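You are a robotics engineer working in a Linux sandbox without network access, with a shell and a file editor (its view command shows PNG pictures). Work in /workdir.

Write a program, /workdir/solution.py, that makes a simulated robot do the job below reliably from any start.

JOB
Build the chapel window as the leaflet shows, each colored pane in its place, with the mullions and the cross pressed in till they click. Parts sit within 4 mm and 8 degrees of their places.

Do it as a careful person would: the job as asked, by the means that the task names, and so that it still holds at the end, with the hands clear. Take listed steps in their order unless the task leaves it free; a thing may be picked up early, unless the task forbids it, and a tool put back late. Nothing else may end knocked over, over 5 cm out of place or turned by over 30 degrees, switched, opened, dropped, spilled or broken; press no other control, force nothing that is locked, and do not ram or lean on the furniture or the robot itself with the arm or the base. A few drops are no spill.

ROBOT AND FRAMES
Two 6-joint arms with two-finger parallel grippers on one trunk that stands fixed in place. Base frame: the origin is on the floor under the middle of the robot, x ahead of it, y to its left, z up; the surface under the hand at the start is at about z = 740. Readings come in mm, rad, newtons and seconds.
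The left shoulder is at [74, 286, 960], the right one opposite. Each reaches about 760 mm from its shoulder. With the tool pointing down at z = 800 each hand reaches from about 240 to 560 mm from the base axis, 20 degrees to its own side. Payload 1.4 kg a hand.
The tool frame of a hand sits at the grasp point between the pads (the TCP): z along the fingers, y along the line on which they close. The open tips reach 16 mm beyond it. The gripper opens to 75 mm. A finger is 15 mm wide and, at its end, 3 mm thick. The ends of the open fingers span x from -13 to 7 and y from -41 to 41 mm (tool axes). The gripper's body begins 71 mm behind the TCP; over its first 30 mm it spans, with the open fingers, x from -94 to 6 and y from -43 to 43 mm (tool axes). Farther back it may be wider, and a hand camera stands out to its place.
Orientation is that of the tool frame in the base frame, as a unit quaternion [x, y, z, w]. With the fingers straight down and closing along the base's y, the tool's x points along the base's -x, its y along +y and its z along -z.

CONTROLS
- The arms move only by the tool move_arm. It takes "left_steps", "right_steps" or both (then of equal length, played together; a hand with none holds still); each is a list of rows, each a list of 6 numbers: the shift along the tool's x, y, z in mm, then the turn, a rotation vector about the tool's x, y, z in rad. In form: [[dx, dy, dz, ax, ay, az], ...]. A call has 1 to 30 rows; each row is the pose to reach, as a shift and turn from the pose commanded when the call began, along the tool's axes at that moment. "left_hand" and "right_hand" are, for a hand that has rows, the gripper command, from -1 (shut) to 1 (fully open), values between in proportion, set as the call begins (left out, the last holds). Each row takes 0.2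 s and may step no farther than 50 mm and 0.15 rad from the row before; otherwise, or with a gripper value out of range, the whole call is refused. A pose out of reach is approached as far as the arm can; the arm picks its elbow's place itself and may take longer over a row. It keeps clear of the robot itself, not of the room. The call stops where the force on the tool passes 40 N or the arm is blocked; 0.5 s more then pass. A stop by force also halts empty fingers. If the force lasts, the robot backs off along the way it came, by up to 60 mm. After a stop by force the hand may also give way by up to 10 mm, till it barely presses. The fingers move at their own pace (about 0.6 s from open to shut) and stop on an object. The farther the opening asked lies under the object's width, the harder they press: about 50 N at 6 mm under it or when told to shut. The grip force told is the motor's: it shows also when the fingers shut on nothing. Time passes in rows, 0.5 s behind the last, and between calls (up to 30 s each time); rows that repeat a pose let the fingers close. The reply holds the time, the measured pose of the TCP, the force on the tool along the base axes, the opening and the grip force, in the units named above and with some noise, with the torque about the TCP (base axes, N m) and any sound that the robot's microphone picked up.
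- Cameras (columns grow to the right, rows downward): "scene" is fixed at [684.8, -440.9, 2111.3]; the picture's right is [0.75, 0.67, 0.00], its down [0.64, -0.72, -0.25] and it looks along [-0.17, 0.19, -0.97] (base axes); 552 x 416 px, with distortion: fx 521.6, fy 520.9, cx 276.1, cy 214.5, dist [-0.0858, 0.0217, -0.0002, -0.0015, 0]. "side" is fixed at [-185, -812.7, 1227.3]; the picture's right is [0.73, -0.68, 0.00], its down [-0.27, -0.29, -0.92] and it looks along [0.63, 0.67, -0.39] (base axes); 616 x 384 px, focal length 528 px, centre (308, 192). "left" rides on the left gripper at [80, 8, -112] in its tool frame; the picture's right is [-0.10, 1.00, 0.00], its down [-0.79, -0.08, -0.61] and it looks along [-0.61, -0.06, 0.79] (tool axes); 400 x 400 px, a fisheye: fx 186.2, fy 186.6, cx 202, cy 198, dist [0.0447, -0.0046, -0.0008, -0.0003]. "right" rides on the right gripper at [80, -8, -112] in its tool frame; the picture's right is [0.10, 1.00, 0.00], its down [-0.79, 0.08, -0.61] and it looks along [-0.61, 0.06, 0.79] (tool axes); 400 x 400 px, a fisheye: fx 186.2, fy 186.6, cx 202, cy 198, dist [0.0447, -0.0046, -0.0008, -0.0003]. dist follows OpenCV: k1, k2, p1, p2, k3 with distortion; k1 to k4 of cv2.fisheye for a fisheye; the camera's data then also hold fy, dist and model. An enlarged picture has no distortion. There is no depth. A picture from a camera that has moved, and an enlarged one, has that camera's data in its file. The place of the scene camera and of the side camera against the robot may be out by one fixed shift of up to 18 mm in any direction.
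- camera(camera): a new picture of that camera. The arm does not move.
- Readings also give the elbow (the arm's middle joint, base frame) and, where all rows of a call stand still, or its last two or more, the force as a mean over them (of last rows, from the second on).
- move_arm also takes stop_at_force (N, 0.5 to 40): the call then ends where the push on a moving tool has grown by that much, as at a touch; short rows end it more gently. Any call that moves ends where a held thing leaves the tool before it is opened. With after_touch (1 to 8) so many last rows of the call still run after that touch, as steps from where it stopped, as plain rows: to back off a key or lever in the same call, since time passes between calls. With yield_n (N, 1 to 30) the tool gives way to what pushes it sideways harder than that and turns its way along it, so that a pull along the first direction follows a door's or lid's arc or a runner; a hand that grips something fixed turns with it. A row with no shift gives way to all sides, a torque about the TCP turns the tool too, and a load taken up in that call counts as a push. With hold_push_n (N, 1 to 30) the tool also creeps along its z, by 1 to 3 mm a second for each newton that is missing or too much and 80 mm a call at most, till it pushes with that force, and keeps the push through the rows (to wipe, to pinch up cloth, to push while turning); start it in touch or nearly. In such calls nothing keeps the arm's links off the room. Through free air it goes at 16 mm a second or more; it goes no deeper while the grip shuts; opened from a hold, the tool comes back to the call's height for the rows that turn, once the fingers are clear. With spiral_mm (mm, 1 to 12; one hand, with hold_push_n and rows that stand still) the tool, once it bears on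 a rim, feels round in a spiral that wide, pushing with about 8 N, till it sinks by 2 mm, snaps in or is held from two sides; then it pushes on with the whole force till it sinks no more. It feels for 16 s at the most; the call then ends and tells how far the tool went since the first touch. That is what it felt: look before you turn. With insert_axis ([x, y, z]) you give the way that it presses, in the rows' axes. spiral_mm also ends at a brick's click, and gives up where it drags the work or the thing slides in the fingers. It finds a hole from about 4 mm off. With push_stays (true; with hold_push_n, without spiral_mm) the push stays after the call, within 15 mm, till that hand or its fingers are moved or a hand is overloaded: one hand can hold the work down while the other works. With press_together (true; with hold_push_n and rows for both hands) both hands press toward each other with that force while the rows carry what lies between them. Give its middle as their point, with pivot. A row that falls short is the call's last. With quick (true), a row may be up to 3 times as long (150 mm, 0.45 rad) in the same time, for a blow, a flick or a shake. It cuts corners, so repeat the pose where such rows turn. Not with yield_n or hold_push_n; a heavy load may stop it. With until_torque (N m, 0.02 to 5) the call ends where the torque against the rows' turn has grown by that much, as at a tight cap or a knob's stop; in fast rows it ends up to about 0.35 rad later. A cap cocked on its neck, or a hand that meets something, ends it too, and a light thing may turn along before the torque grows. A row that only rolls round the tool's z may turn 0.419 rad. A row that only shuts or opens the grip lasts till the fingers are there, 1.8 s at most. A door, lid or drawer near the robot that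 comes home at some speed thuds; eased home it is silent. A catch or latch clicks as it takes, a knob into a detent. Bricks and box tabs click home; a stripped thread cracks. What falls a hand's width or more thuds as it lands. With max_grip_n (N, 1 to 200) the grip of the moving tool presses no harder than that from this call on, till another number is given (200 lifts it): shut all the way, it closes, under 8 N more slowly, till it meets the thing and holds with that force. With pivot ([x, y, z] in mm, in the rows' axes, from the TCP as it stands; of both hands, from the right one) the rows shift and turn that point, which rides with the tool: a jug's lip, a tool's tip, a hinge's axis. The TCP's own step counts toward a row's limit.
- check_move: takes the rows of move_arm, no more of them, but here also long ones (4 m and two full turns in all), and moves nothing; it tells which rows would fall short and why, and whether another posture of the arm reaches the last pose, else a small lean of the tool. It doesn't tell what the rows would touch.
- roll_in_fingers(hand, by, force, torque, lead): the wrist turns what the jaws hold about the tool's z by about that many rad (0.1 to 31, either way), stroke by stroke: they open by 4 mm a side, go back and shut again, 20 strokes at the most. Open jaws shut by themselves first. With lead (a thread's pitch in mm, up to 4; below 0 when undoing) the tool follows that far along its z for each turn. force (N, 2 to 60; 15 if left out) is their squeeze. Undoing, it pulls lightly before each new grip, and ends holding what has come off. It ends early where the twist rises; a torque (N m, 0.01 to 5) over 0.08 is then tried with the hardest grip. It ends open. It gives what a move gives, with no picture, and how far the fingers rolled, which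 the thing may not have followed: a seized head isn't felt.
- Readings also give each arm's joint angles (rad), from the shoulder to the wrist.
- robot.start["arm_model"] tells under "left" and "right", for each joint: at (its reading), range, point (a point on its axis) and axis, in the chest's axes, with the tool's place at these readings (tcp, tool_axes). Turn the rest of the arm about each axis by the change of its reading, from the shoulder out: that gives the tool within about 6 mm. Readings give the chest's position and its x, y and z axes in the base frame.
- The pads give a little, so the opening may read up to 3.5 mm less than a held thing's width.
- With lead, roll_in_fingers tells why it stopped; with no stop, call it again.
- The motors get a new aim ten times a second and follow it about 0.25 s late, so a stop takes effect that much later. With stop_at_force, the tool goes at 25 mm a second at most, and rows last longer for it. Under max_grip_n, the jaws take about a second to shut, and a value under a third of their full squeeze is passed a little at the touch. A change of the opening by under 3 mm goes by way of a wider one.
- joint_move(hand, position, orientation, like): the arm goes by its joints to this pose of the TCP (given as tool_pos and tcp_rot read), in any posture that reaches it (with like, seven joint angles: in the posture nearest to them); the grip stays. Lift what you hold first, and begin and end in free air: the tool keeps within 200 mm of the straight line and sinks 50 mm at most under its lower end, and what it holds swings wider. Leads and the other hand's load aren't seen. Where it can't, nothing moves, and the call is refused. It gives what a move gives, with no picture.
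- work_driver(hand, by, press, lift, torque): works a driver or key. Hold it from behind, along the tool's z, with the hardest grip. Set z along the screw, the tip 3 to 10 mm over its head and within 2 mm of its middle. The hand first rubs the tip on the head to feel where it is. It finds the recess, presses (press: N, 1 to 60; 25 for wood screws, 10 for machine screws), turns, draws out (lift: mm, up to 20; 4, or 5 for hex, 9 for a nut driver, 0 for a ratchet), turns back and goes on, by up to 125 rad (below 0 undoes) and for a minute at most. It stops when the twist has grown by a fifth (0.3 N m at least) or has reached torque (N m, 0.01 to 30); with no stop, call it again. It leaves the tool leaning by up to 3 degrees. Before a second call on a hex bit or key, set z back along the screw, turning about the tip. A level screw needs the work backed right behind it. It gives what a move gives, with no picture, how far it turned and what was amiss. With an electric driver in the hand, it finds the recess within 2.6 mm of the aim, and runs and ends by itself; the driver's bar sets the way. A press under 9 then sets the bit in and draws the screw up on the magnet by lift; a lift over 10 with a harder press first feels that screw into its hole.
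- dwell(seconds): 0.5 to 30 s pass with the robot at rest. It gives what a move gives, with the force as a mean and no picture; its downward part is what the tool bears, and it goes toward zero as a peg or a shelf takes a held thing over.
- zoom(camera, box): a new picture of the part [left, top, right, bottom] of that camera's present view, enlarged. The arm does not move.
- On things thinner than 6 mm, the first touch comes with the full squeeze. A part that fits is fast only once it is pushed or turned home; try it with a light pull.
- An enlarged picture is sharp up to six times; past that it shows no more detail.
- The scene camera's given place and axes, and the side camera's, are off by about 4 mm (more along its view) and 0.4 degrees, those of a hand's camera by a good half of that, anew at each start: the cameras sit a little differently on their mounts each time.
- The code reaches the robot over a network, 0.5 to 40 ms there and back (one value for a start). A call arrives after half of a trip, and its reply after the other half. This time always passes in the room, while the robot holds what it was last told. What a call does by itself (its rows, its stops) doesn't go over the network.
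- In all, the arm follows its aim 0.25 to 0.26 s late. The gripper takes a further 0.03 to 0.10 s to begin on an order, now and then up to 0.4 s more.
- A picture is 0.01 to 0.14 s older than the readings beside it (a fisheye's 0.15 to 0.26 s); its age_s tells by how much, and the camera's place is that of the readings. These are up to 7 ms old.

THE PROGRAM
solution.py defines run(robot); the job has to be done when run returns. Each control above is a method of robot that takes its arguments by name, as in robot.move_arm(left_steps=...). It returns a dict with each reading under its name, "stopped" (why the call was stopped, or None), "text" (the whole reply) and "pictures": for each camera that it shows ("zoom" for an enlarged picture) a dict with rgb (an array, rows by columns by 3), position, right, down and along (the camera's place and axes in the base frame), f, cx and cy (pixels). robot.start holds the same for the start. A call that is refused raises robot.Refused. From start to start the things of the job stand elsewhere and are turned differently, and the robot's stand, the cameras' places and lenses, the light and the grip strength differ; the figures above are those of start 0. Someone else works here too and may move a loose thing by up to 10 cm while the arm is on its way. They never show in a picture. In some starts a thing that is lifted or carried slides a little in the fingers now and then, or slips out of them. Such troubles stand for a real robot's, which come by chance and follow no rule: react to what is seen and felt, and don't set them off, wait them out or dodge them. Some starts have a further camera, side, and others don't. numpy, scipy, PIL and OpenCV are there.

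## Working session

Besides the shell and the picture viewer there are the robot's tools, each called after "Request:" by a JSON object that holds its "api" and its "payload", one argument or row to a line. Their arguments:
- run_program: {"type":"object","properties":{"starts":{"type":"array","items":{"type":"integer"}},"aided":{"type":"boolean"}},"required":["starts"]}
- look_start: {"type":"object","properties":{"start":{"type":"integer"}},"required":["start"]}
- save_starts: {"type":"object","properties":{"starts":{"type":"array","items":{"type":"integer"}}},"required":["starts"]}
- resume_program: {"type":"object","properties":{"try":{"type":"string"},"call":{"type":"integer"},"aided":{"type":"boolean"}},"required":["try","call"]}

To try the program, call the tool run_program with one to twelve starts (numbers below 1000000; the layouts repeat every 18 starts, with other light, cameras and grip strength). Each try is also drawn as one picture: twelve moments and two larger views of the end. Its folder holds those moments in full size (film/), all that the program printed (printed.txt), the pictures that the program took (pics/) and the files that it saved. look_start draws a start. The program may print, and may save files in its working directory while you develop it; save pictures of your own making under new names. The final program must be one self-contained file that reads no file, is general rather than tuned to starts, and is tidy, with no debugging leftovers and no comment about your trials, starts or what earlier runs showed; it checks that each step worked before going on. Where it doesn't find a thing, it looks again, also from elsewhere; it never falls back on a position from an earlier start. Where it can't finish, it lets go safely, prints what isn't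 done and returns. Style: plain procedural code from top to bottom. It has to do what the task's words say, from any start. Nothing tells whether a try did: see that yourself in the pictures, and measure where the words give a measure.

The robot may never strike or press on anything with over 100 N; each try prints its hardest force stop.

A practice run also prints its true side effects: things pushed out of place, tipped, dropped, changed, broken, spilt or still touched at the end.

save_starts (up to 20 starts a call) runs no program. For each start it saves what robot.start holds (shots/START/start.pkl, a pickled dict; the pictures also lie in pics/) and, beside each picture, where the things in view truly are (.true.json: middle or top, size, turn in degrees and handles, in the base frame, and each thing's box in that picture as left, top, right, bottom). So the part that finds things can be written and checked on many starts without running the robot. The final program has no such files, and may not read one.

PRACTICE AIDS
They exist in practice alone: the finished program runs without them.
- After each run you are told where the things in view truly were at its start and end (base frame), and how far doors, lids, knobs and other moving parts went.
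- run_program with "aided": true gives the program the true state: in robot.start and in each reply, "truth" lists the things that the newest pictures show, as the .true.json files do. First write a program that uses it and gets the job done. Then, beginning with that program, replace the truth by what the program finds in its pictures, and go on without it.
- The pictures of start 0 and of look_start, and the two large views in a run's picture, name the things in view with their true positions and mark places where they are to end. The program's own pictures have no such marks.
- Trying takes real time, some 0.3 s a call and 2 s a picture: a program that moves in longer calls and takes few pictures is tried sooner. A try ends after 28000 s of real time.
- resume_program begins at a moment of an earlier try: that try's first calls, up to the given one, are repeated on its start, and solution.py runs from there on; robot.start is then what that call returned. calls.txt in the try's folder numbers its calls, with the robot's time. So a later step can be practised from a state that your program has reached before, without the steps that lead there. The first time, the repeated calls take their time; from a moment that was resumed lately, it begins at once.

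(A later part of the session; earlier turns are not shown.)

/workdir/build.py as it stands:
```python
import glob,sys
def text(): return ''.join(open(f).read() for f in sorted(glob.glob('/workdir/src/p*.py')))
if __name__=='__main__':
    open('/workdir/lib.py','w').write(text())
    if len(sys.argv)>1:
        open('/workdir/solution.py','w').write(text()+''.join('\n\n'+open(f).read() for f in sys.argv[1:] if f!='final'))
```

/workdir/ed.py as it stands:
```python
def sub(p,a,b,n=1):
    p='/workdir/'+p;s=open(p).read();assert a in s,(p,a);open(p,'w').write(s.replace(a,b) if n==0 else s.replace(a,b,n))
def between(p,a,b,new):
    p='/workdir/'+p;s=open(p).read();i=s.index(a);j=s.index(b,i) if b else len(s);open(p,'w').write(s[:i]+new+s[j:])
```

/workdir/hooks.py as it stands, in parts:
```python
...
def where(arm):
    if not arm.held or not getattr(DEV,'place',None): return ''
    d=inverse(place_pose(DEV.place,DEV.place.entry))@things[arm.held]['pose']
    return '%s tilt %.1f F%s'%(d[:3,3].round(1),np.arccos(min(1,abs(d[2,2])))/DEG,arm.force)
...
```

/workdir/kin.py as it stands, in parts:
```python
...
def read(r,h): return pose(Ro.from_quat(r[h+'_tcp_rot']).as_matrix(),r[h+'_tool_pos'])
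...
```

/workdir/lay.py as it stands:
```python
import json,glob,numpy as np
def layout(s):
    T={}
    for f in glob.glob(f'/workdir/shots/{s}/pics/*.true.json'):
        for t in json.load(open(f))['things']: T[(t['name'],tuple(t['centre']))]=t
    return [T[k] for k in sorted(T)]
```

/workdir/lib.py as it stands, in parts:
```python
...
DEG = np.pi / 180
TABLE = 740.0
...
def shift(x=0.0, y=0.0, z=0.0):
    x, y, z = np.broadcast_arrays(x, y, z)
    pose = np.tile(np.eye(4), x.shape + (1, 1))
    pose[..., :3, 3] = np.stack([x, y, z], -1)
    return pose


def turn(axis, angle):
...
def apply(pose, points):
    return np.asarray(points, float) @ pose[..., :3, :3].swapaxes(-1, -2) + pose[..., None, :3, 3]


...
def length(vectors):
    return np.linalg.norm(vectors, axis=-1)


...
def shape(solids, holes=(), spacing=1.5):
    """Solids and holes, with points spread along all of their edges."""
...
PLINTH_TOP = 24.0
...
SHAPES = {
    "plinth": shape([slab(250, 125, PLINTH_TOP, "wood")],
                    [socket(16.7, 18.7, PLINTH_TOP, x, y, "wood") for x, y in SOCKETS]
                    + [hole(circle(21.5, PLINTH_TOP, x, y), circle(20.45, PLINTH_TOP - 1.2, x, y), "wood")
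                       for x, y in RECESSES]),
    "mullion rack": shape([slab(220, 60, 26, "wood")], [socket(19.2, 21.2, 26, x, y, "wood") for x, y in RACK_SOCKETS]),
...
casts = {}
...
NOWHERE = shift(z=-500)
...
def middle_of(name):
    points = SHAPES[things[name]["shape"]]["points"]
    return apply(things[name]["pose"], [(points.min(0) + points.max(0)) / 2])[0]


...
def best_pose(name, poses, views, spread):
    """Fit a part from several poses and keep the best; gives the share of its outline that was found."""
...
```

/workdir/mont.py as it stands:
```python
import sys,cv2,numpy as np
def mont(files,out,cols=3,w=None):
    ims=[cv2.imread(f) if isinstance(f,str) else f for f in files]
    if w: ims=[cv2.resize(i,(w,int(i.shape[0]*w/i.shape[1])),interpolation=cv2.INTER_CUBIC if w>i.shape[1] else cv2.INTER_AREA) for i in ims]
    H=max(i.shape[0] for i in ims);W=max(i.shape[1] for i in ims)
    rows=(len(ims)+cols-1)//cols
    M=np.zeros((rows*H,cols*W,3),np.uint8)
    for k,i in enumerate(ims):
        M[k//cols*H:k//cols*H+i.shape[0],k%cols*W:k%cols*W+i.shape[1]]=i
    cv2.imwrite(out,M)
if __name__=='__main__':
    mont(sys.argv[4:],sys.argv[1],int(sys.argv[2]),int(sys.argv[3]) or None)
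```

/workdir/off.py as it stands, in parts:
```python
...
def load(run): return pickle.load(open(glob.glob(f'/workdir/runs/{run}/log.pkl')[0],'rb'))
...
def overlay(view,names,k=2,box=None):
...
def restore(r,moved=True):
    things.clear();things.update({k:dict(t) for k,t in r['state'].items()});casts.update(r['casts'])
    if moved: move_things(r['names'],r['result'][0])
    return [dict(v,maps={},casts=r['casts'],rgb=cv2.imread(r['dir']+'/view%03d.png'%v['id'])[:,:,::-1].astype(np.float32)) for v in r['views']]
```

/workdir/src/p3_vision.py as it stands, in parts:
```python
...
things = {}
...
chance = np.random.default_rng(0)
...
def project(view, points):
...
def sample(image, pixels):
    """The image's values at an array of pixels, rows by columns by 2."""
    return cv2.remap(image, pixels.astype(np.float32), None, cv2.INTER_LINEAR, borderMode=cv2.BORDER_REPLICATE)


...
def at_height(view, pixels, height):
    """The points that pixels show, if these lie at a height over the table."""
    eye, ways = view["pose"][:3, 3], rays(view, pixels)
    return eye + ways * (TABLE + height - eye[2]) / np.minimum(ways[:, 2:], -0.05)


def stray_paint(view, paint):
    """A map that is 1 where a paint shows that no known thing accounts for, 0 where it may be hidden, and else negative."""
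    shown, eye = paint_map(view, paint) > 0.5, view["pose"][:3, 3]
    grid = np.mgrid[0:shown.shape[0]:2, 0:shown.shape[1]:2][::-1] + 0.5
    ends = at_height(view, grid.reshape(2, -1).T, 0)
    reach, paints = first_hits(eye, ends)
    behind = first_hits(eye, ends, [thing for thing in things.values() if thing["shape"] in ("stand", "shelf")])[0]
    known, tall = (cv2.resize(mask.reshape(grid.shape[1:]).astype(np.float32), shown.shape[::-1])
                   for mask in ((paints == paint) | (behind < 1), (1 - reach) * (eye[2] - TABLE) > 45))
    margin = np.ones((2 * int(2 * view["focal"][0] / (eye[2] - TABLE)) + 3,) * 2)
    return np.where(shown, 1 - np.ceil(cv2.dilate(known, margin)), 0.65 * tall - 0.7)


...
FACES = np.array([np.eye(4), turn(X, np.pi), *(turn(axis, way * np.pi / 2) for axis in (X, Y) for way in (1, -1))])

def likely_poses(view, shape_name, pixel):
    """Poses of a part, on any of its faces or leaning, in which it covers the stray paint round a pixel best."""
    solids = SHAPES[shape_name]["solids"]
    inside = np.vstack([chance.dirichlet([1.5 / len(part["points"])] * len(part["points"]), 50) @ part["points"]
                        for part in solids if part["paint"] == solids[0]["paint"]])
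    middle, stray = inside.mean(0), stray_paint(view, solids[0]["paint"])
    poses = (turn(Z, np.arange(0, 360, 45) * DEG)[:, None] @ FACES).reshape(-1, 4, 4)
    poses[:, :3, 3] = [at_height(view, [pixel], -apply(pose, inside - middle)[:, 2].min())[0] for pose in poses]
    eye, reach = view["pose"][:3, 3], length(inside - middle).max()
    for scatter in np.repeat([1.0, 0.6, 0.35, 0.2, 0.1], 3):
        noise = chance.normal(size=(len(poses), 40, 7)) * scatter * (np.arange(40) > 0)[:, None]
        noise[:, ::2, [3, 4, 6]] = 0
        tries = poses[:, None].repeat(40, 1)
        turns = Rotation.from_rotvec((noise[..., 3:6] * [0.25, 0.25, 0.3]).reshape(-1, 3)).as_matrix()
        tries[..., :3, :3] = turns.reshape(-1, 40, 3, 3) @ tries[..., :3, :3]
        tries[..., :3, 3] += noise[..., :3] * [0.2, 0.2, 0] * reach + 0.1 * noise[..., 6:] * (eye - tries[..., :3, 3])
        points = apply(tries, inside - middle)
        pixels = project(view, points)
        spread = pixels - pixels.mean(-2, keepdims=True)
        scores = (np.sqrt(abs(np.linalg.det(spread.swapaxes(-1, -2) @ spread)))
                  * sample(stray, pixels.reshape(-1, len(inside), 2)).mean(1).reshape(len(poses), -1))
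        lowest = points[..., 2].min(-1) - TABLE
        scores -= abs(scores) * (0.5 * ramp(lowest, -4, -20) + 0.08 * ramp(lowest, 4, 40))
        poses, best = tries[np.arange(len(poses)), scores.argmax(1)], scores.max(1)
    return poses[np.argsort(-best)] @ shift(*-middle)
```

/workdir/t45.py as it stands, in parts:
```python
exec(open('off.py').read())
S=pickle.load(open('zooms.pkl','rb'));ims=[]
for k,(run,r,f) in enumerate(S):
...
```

View /workdir/v/a.png

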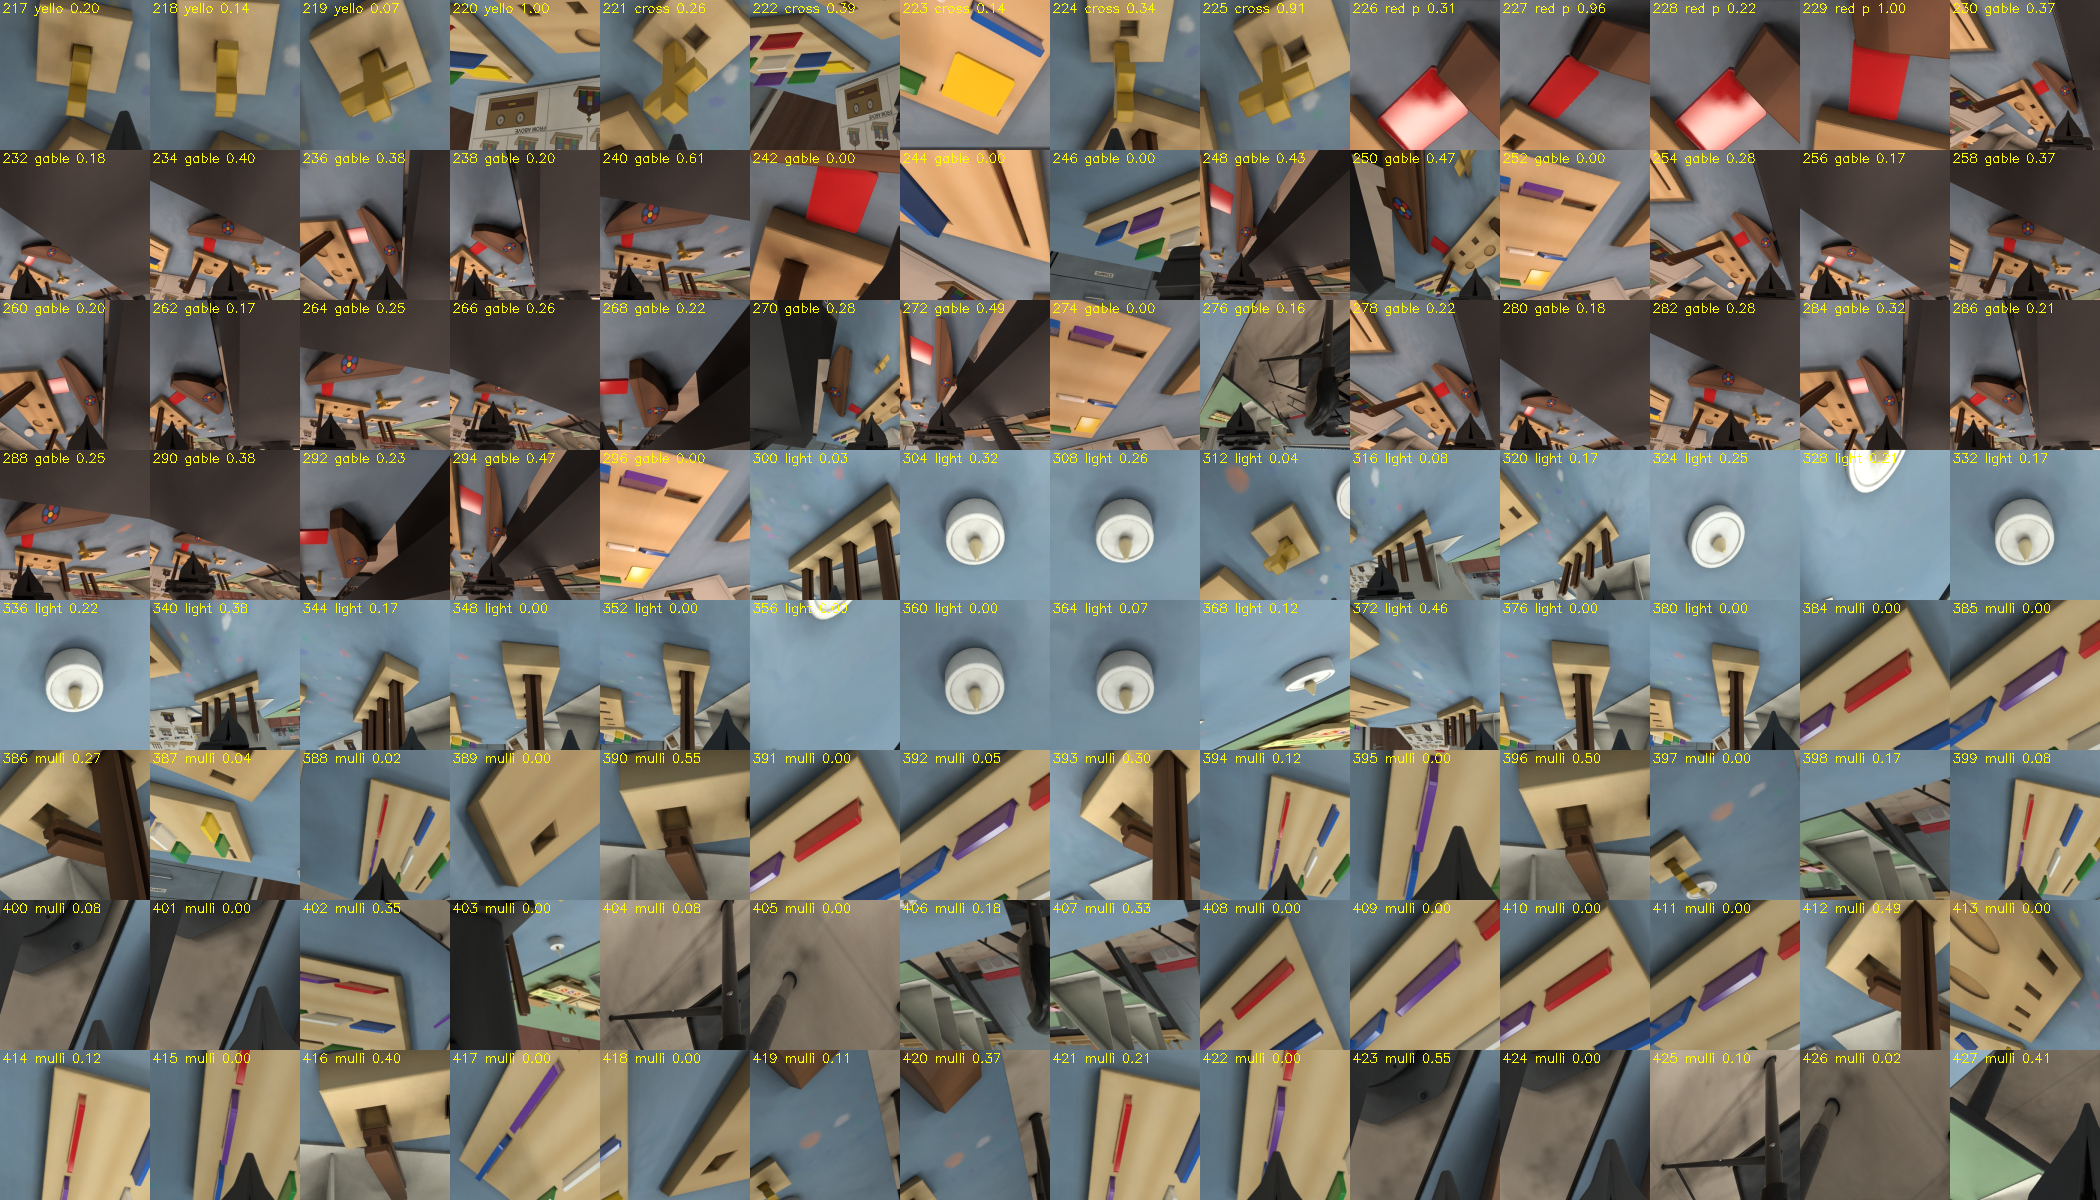

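```bash
cd /workdir && cp -r src src_old9 && python3 - <<'E'
from ed import *
between('src/p3_vision.py','def likely_poses',None,'''def likely_poses(view, shape_name, pixel):
    """Poses of a part, on any of its faces or leaning, in which it covers the stray paint round a pixel best."""
    solids = SHAPES[shape_name]["solids"]
    inside = np.vstack([chance.dirichlet([0.7 / len(part["points"])] * len(part["points"]), 60) @ part["points"]
                        for part in solids if part["paint"] == solids[0]["paint"]])
    middle, stray = inside.mean(0), cv2.GaussianBlur(stray_paint(view, solids[0]["paint"]), (0, 0), 2)
    poses = (turn(Z, np.arange(0, 360, 45) * DEG)[:, None] @ FACES).reshape(-1, 4, 4)
    poses[:, :3, 3] = [at_height(view, [pixel], -apply(pose, inside - middle)[:, 2].min())[0] for pose in poses]
    eye, reach = view["pose"][:3, 3], length(inside - middle).max()
    for scatter in np.repeat([1.0, 0.6, 0.35, 0.2, 0.1], 4):
        noise = chance.normal(size=(len(poses), 40, 6)) * scatter * (np.arange(40) > 0)[:, None]
        noise[:, ::2, 3:5] = 0
        tries = poses[:, None].repeat(40, 1)
        turns = Rotation.from_rotvec(0.3 * noise[..., 3:].reshape(-1, 3)).as_matrix()
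        tries[..., :3, :3] = turns.reshape(-1, 40, 3, 3) @ tries[..., :3, :3]
        tries[..., :3, 3] += noise[..., :3] * [0.2, 0.2, 0] * reach
        floor = TABLE + chance.choice([0, PLINTH_TOP], tries.shape[:2]) + 3 * noise[..., 2]
        ways = eye - tries[..., :3, 3]
        rise = np.where(np.arange(40) > 0, floor - apply(tries, inside - middle)[..., 2].min(-1), 0)
        tries[..., :3, 3] += ways * (rise / ways[..., 2])[..., None]
        pixels = project(view, apply(tries, inside - middle))
        spread = pixels - pixels.mean(-2, keepdims=True)
        scores = (abs(np.linalg.det(spread.swapaxes(-1, -2) @ spread)) ** 0.3
                  * sample(stray, pixels.reshape(-1, len(inside), 2)).mean(1).reshape(len(poses), -1))
        poses, best = tries[np.arange(len(poses)), scores.argmax(1)], scores.max(1)
    return poses[np.argsort(-best)] @ shift(*-middle)
''')
sub('src/p3_vision.py','for mask in ((paints == paint) | (behind < 1),','for mask in (~np.isin(paints, ["", "wood"]) | (behind < 1),')
E
cat > t46.py <<'E'
exec(open('off.py').read())
S=pickle.load(open('zooms.pkl','rb'));ims=[]
K=[int(a) for a in sys.argv[1:]] or [0,3,6,16,22,28,304,324,116,120,122,126,131,137,150,165,97,99,201,202,203,211,212,213,226,227,228,101,104,106,107,110,221,224,225,94,114,386,390,240,250,268]
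for k in K:
    run,r,f0=S[k];z=restore(r,False)[0];name=r['names'][0];things[name]['pose']=NOWHERE;sh=things[name]['shape'];t=time.time()
    poses=likely_poses(z,sh,np.array([200.,200]))
    f=best_pose(name,poses[:16],[z],[5,5,10,.15,.15,.1])
    print(k,sh,'%.2f -> %.2f'%(f0,f),middle_of(name).round(),things[name]['pose'][2,:3].round(2),'%.0fs'%(time.time()-t))
    im=cv2.resize(overlay(z,[name],1),(280,280),interpolation=cv2.INTER_AREA);cv2.putText(im,'%d %.2f'%(k,f),(2,14),0,.5,(0,255,255),1);ims.append(im)
mont(ims,'v/a.png',7)
E
python3 t46.py
```

```text
0 light 0.19 -> 0.73 [480. 319. 760.] [-0.49 -0.44  0.75] 3s
3 light 0.24 -> 0.79 [477. 317. 764.] [ 0.26 -0.64  0.72] 2s
6 light 0.21 -> 0.68 [479. 327. 771.] [ 0.11 -0.41  0.9 ] 2s
16 light 0.09 -> 0.67 [480. 329. 762.] [0.52 0.53 0.67] 2s
22 light 0.27 -> 0.98 [483. 321. 742.] [-0.    0.01 -1.  ] 2s
28 light 0.41 -> 0.49 [485. 322. 746.] [-0.35 -0.44 -0.83] 2s
304 light 0.32 -> 0.81 [532. 416. 748.] [ 0.2  -0.53 -0.83] 2s
324 light 0.25 -> 0.74 [521. 417. 769.] [-0.05  0.42  0.91] 3s
116 light 0.05 -> 0.42 [521.  79. 754.] [ 0.33 -0.61 -0.72] 2s
120 light 0.14 -> 0.62 [509.  87. 766.] [0.68 0.27 0.68] 2s
122 light 0.11 -> 0.30 [516.  93. 765.] [-0.76  0.23  0.61] 3s
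126 light 0.31 -> 0.67 [518.  83. 758.] [-0.62 -0.3  -0.73] 3s
131 light 0.16 -> 0.63 [498.  85. 777.] [0.39 0.6  0.7 ] 3s
137 light 0.06 -> 0.38 [523.  84. 754.] [-0.35  0.72 -0.6 ] 3s
150 light 0.11 -> 1.00 [511.  84. 771.] [-0.14  0.69  0.71] 3s
165 light 0.24 -> 0.39 [522.  86. 750.] [-0.2  -0.63 -0.75] 3s
97 green pane 0.49 -> 0.40 [311. -59. 793.] [ 0.97  0.16 -0.17] 2s
99 red pane 0.86 -> 0.72 [ 301. -214.  758.] [ 0.48 -0.82  0.3 ] 2s
201 yellow pane 0.32 -> 0.38 [ 460. -339.  772.] [-0.95  0.04 -0.3 ] 2s
202 yellow pane 0.47 -> 0.45 [ 452. -306.  768.] [ 0.88 -0.44  0.19] 2s
203 yellow pane 0.47 -> 0.42 [ 456. -310.  762.] [-0.09 -0.18 -0.98] 2s
211 yellow pane 0.16 -> 0.62 [ 462. -335.  773.] [ 0.94  0.1  -0.33] 3s
212 yellow pane 0.64 -> 0.52 [ 476. -302.  766.] [-0.8  -0.43  0.41] 3s
213 yellow pane 0.57 -> 0.44 [ 452. -309.  766.] [ 0.92 -0.34  0.16] 2s
226 red pane 0.31 -> 0.39 [ 286. -109.  777.] [-0.91  0.11  0.4 ] 2s
227 red pane 0.96 -> 0.97 [295. -89. 744.] [-0.01  1.   -0.01] 2s
228 red pane 0.22 -> 0.40 [ 291. -107.  771.] [-0.25  0.03  0.97] 2s
101 cross 0.59 -> 0.98 [378.  62. 768.] [-0.76 -0.   -0.65] 3s
104 cross 0.73 -> 0.99 [378.  62. 768.] [-0.75 -0.   -0.66] 3s
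106 cross 0.19 -> 0.33 [375.  59. 762.] [ 0.54  0.3  -0.79] 4s
107 cross 0.18 -> 0.54 [381.  61. 763.] [-0.74  0.01 -0.67] 4s
110 cross 0.60 -> 0.97 [378.  62. 769.] [-0.73 -0.   -0.68] 3s
221 cross 0.26 -> 0.99 [326. 168. 790.] [-0.01 -0.    1.  ] 3s
224 cross 0.34 -> 0.67 [330. 161. 777.] [-0.1  -0.02  1.  ] 2s
225 cross 0.91 -> 0.92 [326. 168. 790.] [ 0.01 -0.    1.  ] 2s
94 mullion 0.99 -> 1.00 [512. 135. 840.] [ 0.04 -0.01  1.  ] 3s
114 mullion 0.80 -> 0.87 [578.  63. 751.] [-0.1  -0.99 -0.01] 3s
386 mullion 0.27 -> 0.31 [576. 106. 824.] [-0.65 -0.13  0.75] 3s
390 mullion 0.55 -> 0.23 [580.  65. 792.] [ 0.11 -0.79 -0.6 ] 3s
240 gable 0.61 -> 0.37 [170. -11. 837.] [ 0.81 -0.55  0.21] 2s
250 gable 0.47 -> 0.37 [260.  48. 868.] [0.72 0.49 0.49] 2s
268 gable 0.22 -> 0.28 [ 228. -199.  816.] [ 0.27 -0.85  0.45] 2s
```

View /workdir/v/a.png

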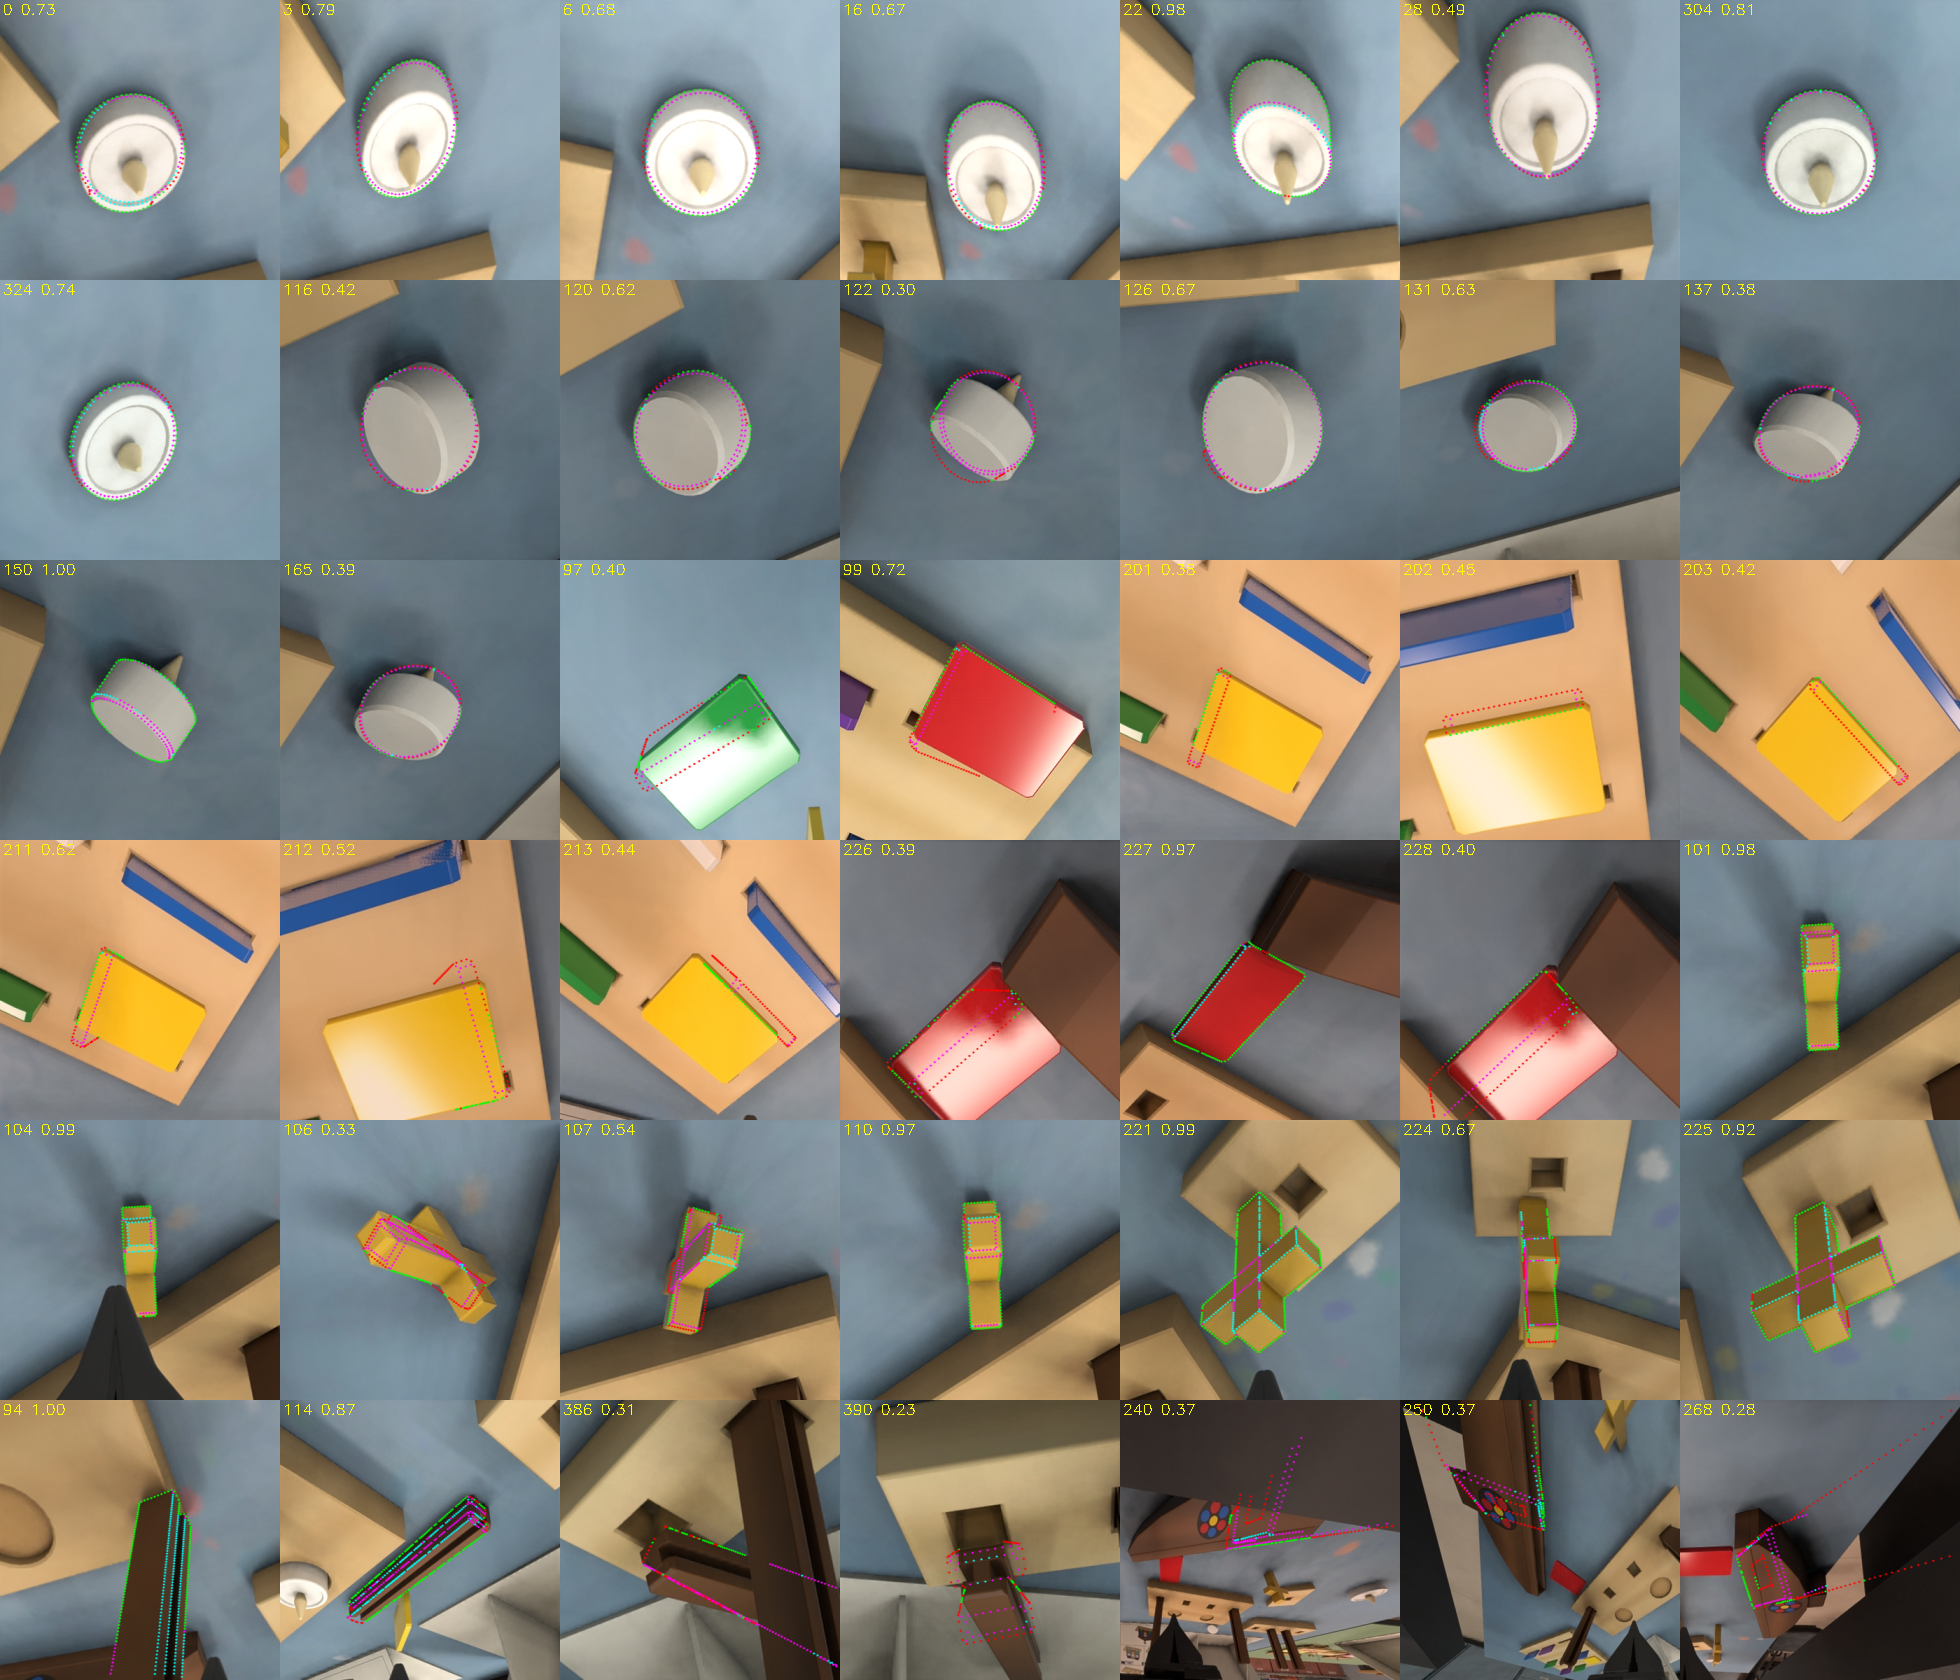

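```bash
cd /workdir && cat > t47.py <<'E'
exec(open('off.py').read())
S=pickle.load(open('zooms.pkl','rb'));ims=[]
for k in (201,202,203,97,226,99):
    run,r,f0=S[k];z=restore(r,False)[0];name=r['names'][0];things[name]['pose']=NOWHERE;p=things[name]['shape'].split()[0]
    s=stray_paint(z,p);ims.append(cv2.resize(np.vstack([z['rgb'][:,:,::-1],np.dstack([(s+1)*127]*3)]).astype(np.uint8),(250,500)))
    print(k,casts[z['camera']],[(z['rgb'][y,x],round(float(z['maps']['hue'][y,x])),round(float(z['maps']['depth'][y,x]),2)) for x,y in ((200,220),(200,270),(100,150))])
cv2.imwrite('v/a.png',np.hstack(ims))
E
python3 t47.py
```

```text
201 [0.117 0.047] [(array([254., 196.,  31.], dtype=float32), 66, 1.77), (array([255., 200.,  36.], dtype=float32), 66, 1.69), (array([209., 156., 103.], dtype=float32), 64, 0.38)]
202 [0.117 0.047] [(array([194., 131.,  29.], dtype=float32), 79, 1.35), (array([254., 205.,  88.], dtype=float32), 66, 0.83), (array([235., 182., 131.], dtype=float32), 64, 0.3)]
203 [0.117 0.047] [(array([249., 187.,  33.], dtype=float32), 66, 1.69), (array([249., 188.,  34.], dtype=float32), 66, 1.68), (array([200., 149.,  99.], dtype=float32), 64, 0.38)]
97 [-0.004  0.006] [(array([ 94., 180., 106.], dtype=float32), 141, 0.79), (array([242., 254., 243.], dtype=float32), 140, 0.06), (array([138., 162., 175.], dtype=float32), -151, 0.17)]
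226 [0.117 0.047] [(array([187.,  29.,  30.], dtype=float32), -3, 1.6), (array([237., 133., 123.], dtype=float32), 3, 0.44), (array([118., 121., 127.], dtype=float32), -147, 0.17)]
99 [0.02  0.043] [(array([218.,  51.,  51.], dtype=float32), -2, 1.34), (array([222.,  57.,  55.], dtype=float32), -1, 1.26), (array([222., 187., 132.], dtype=float32), 64, 0.33)]
```

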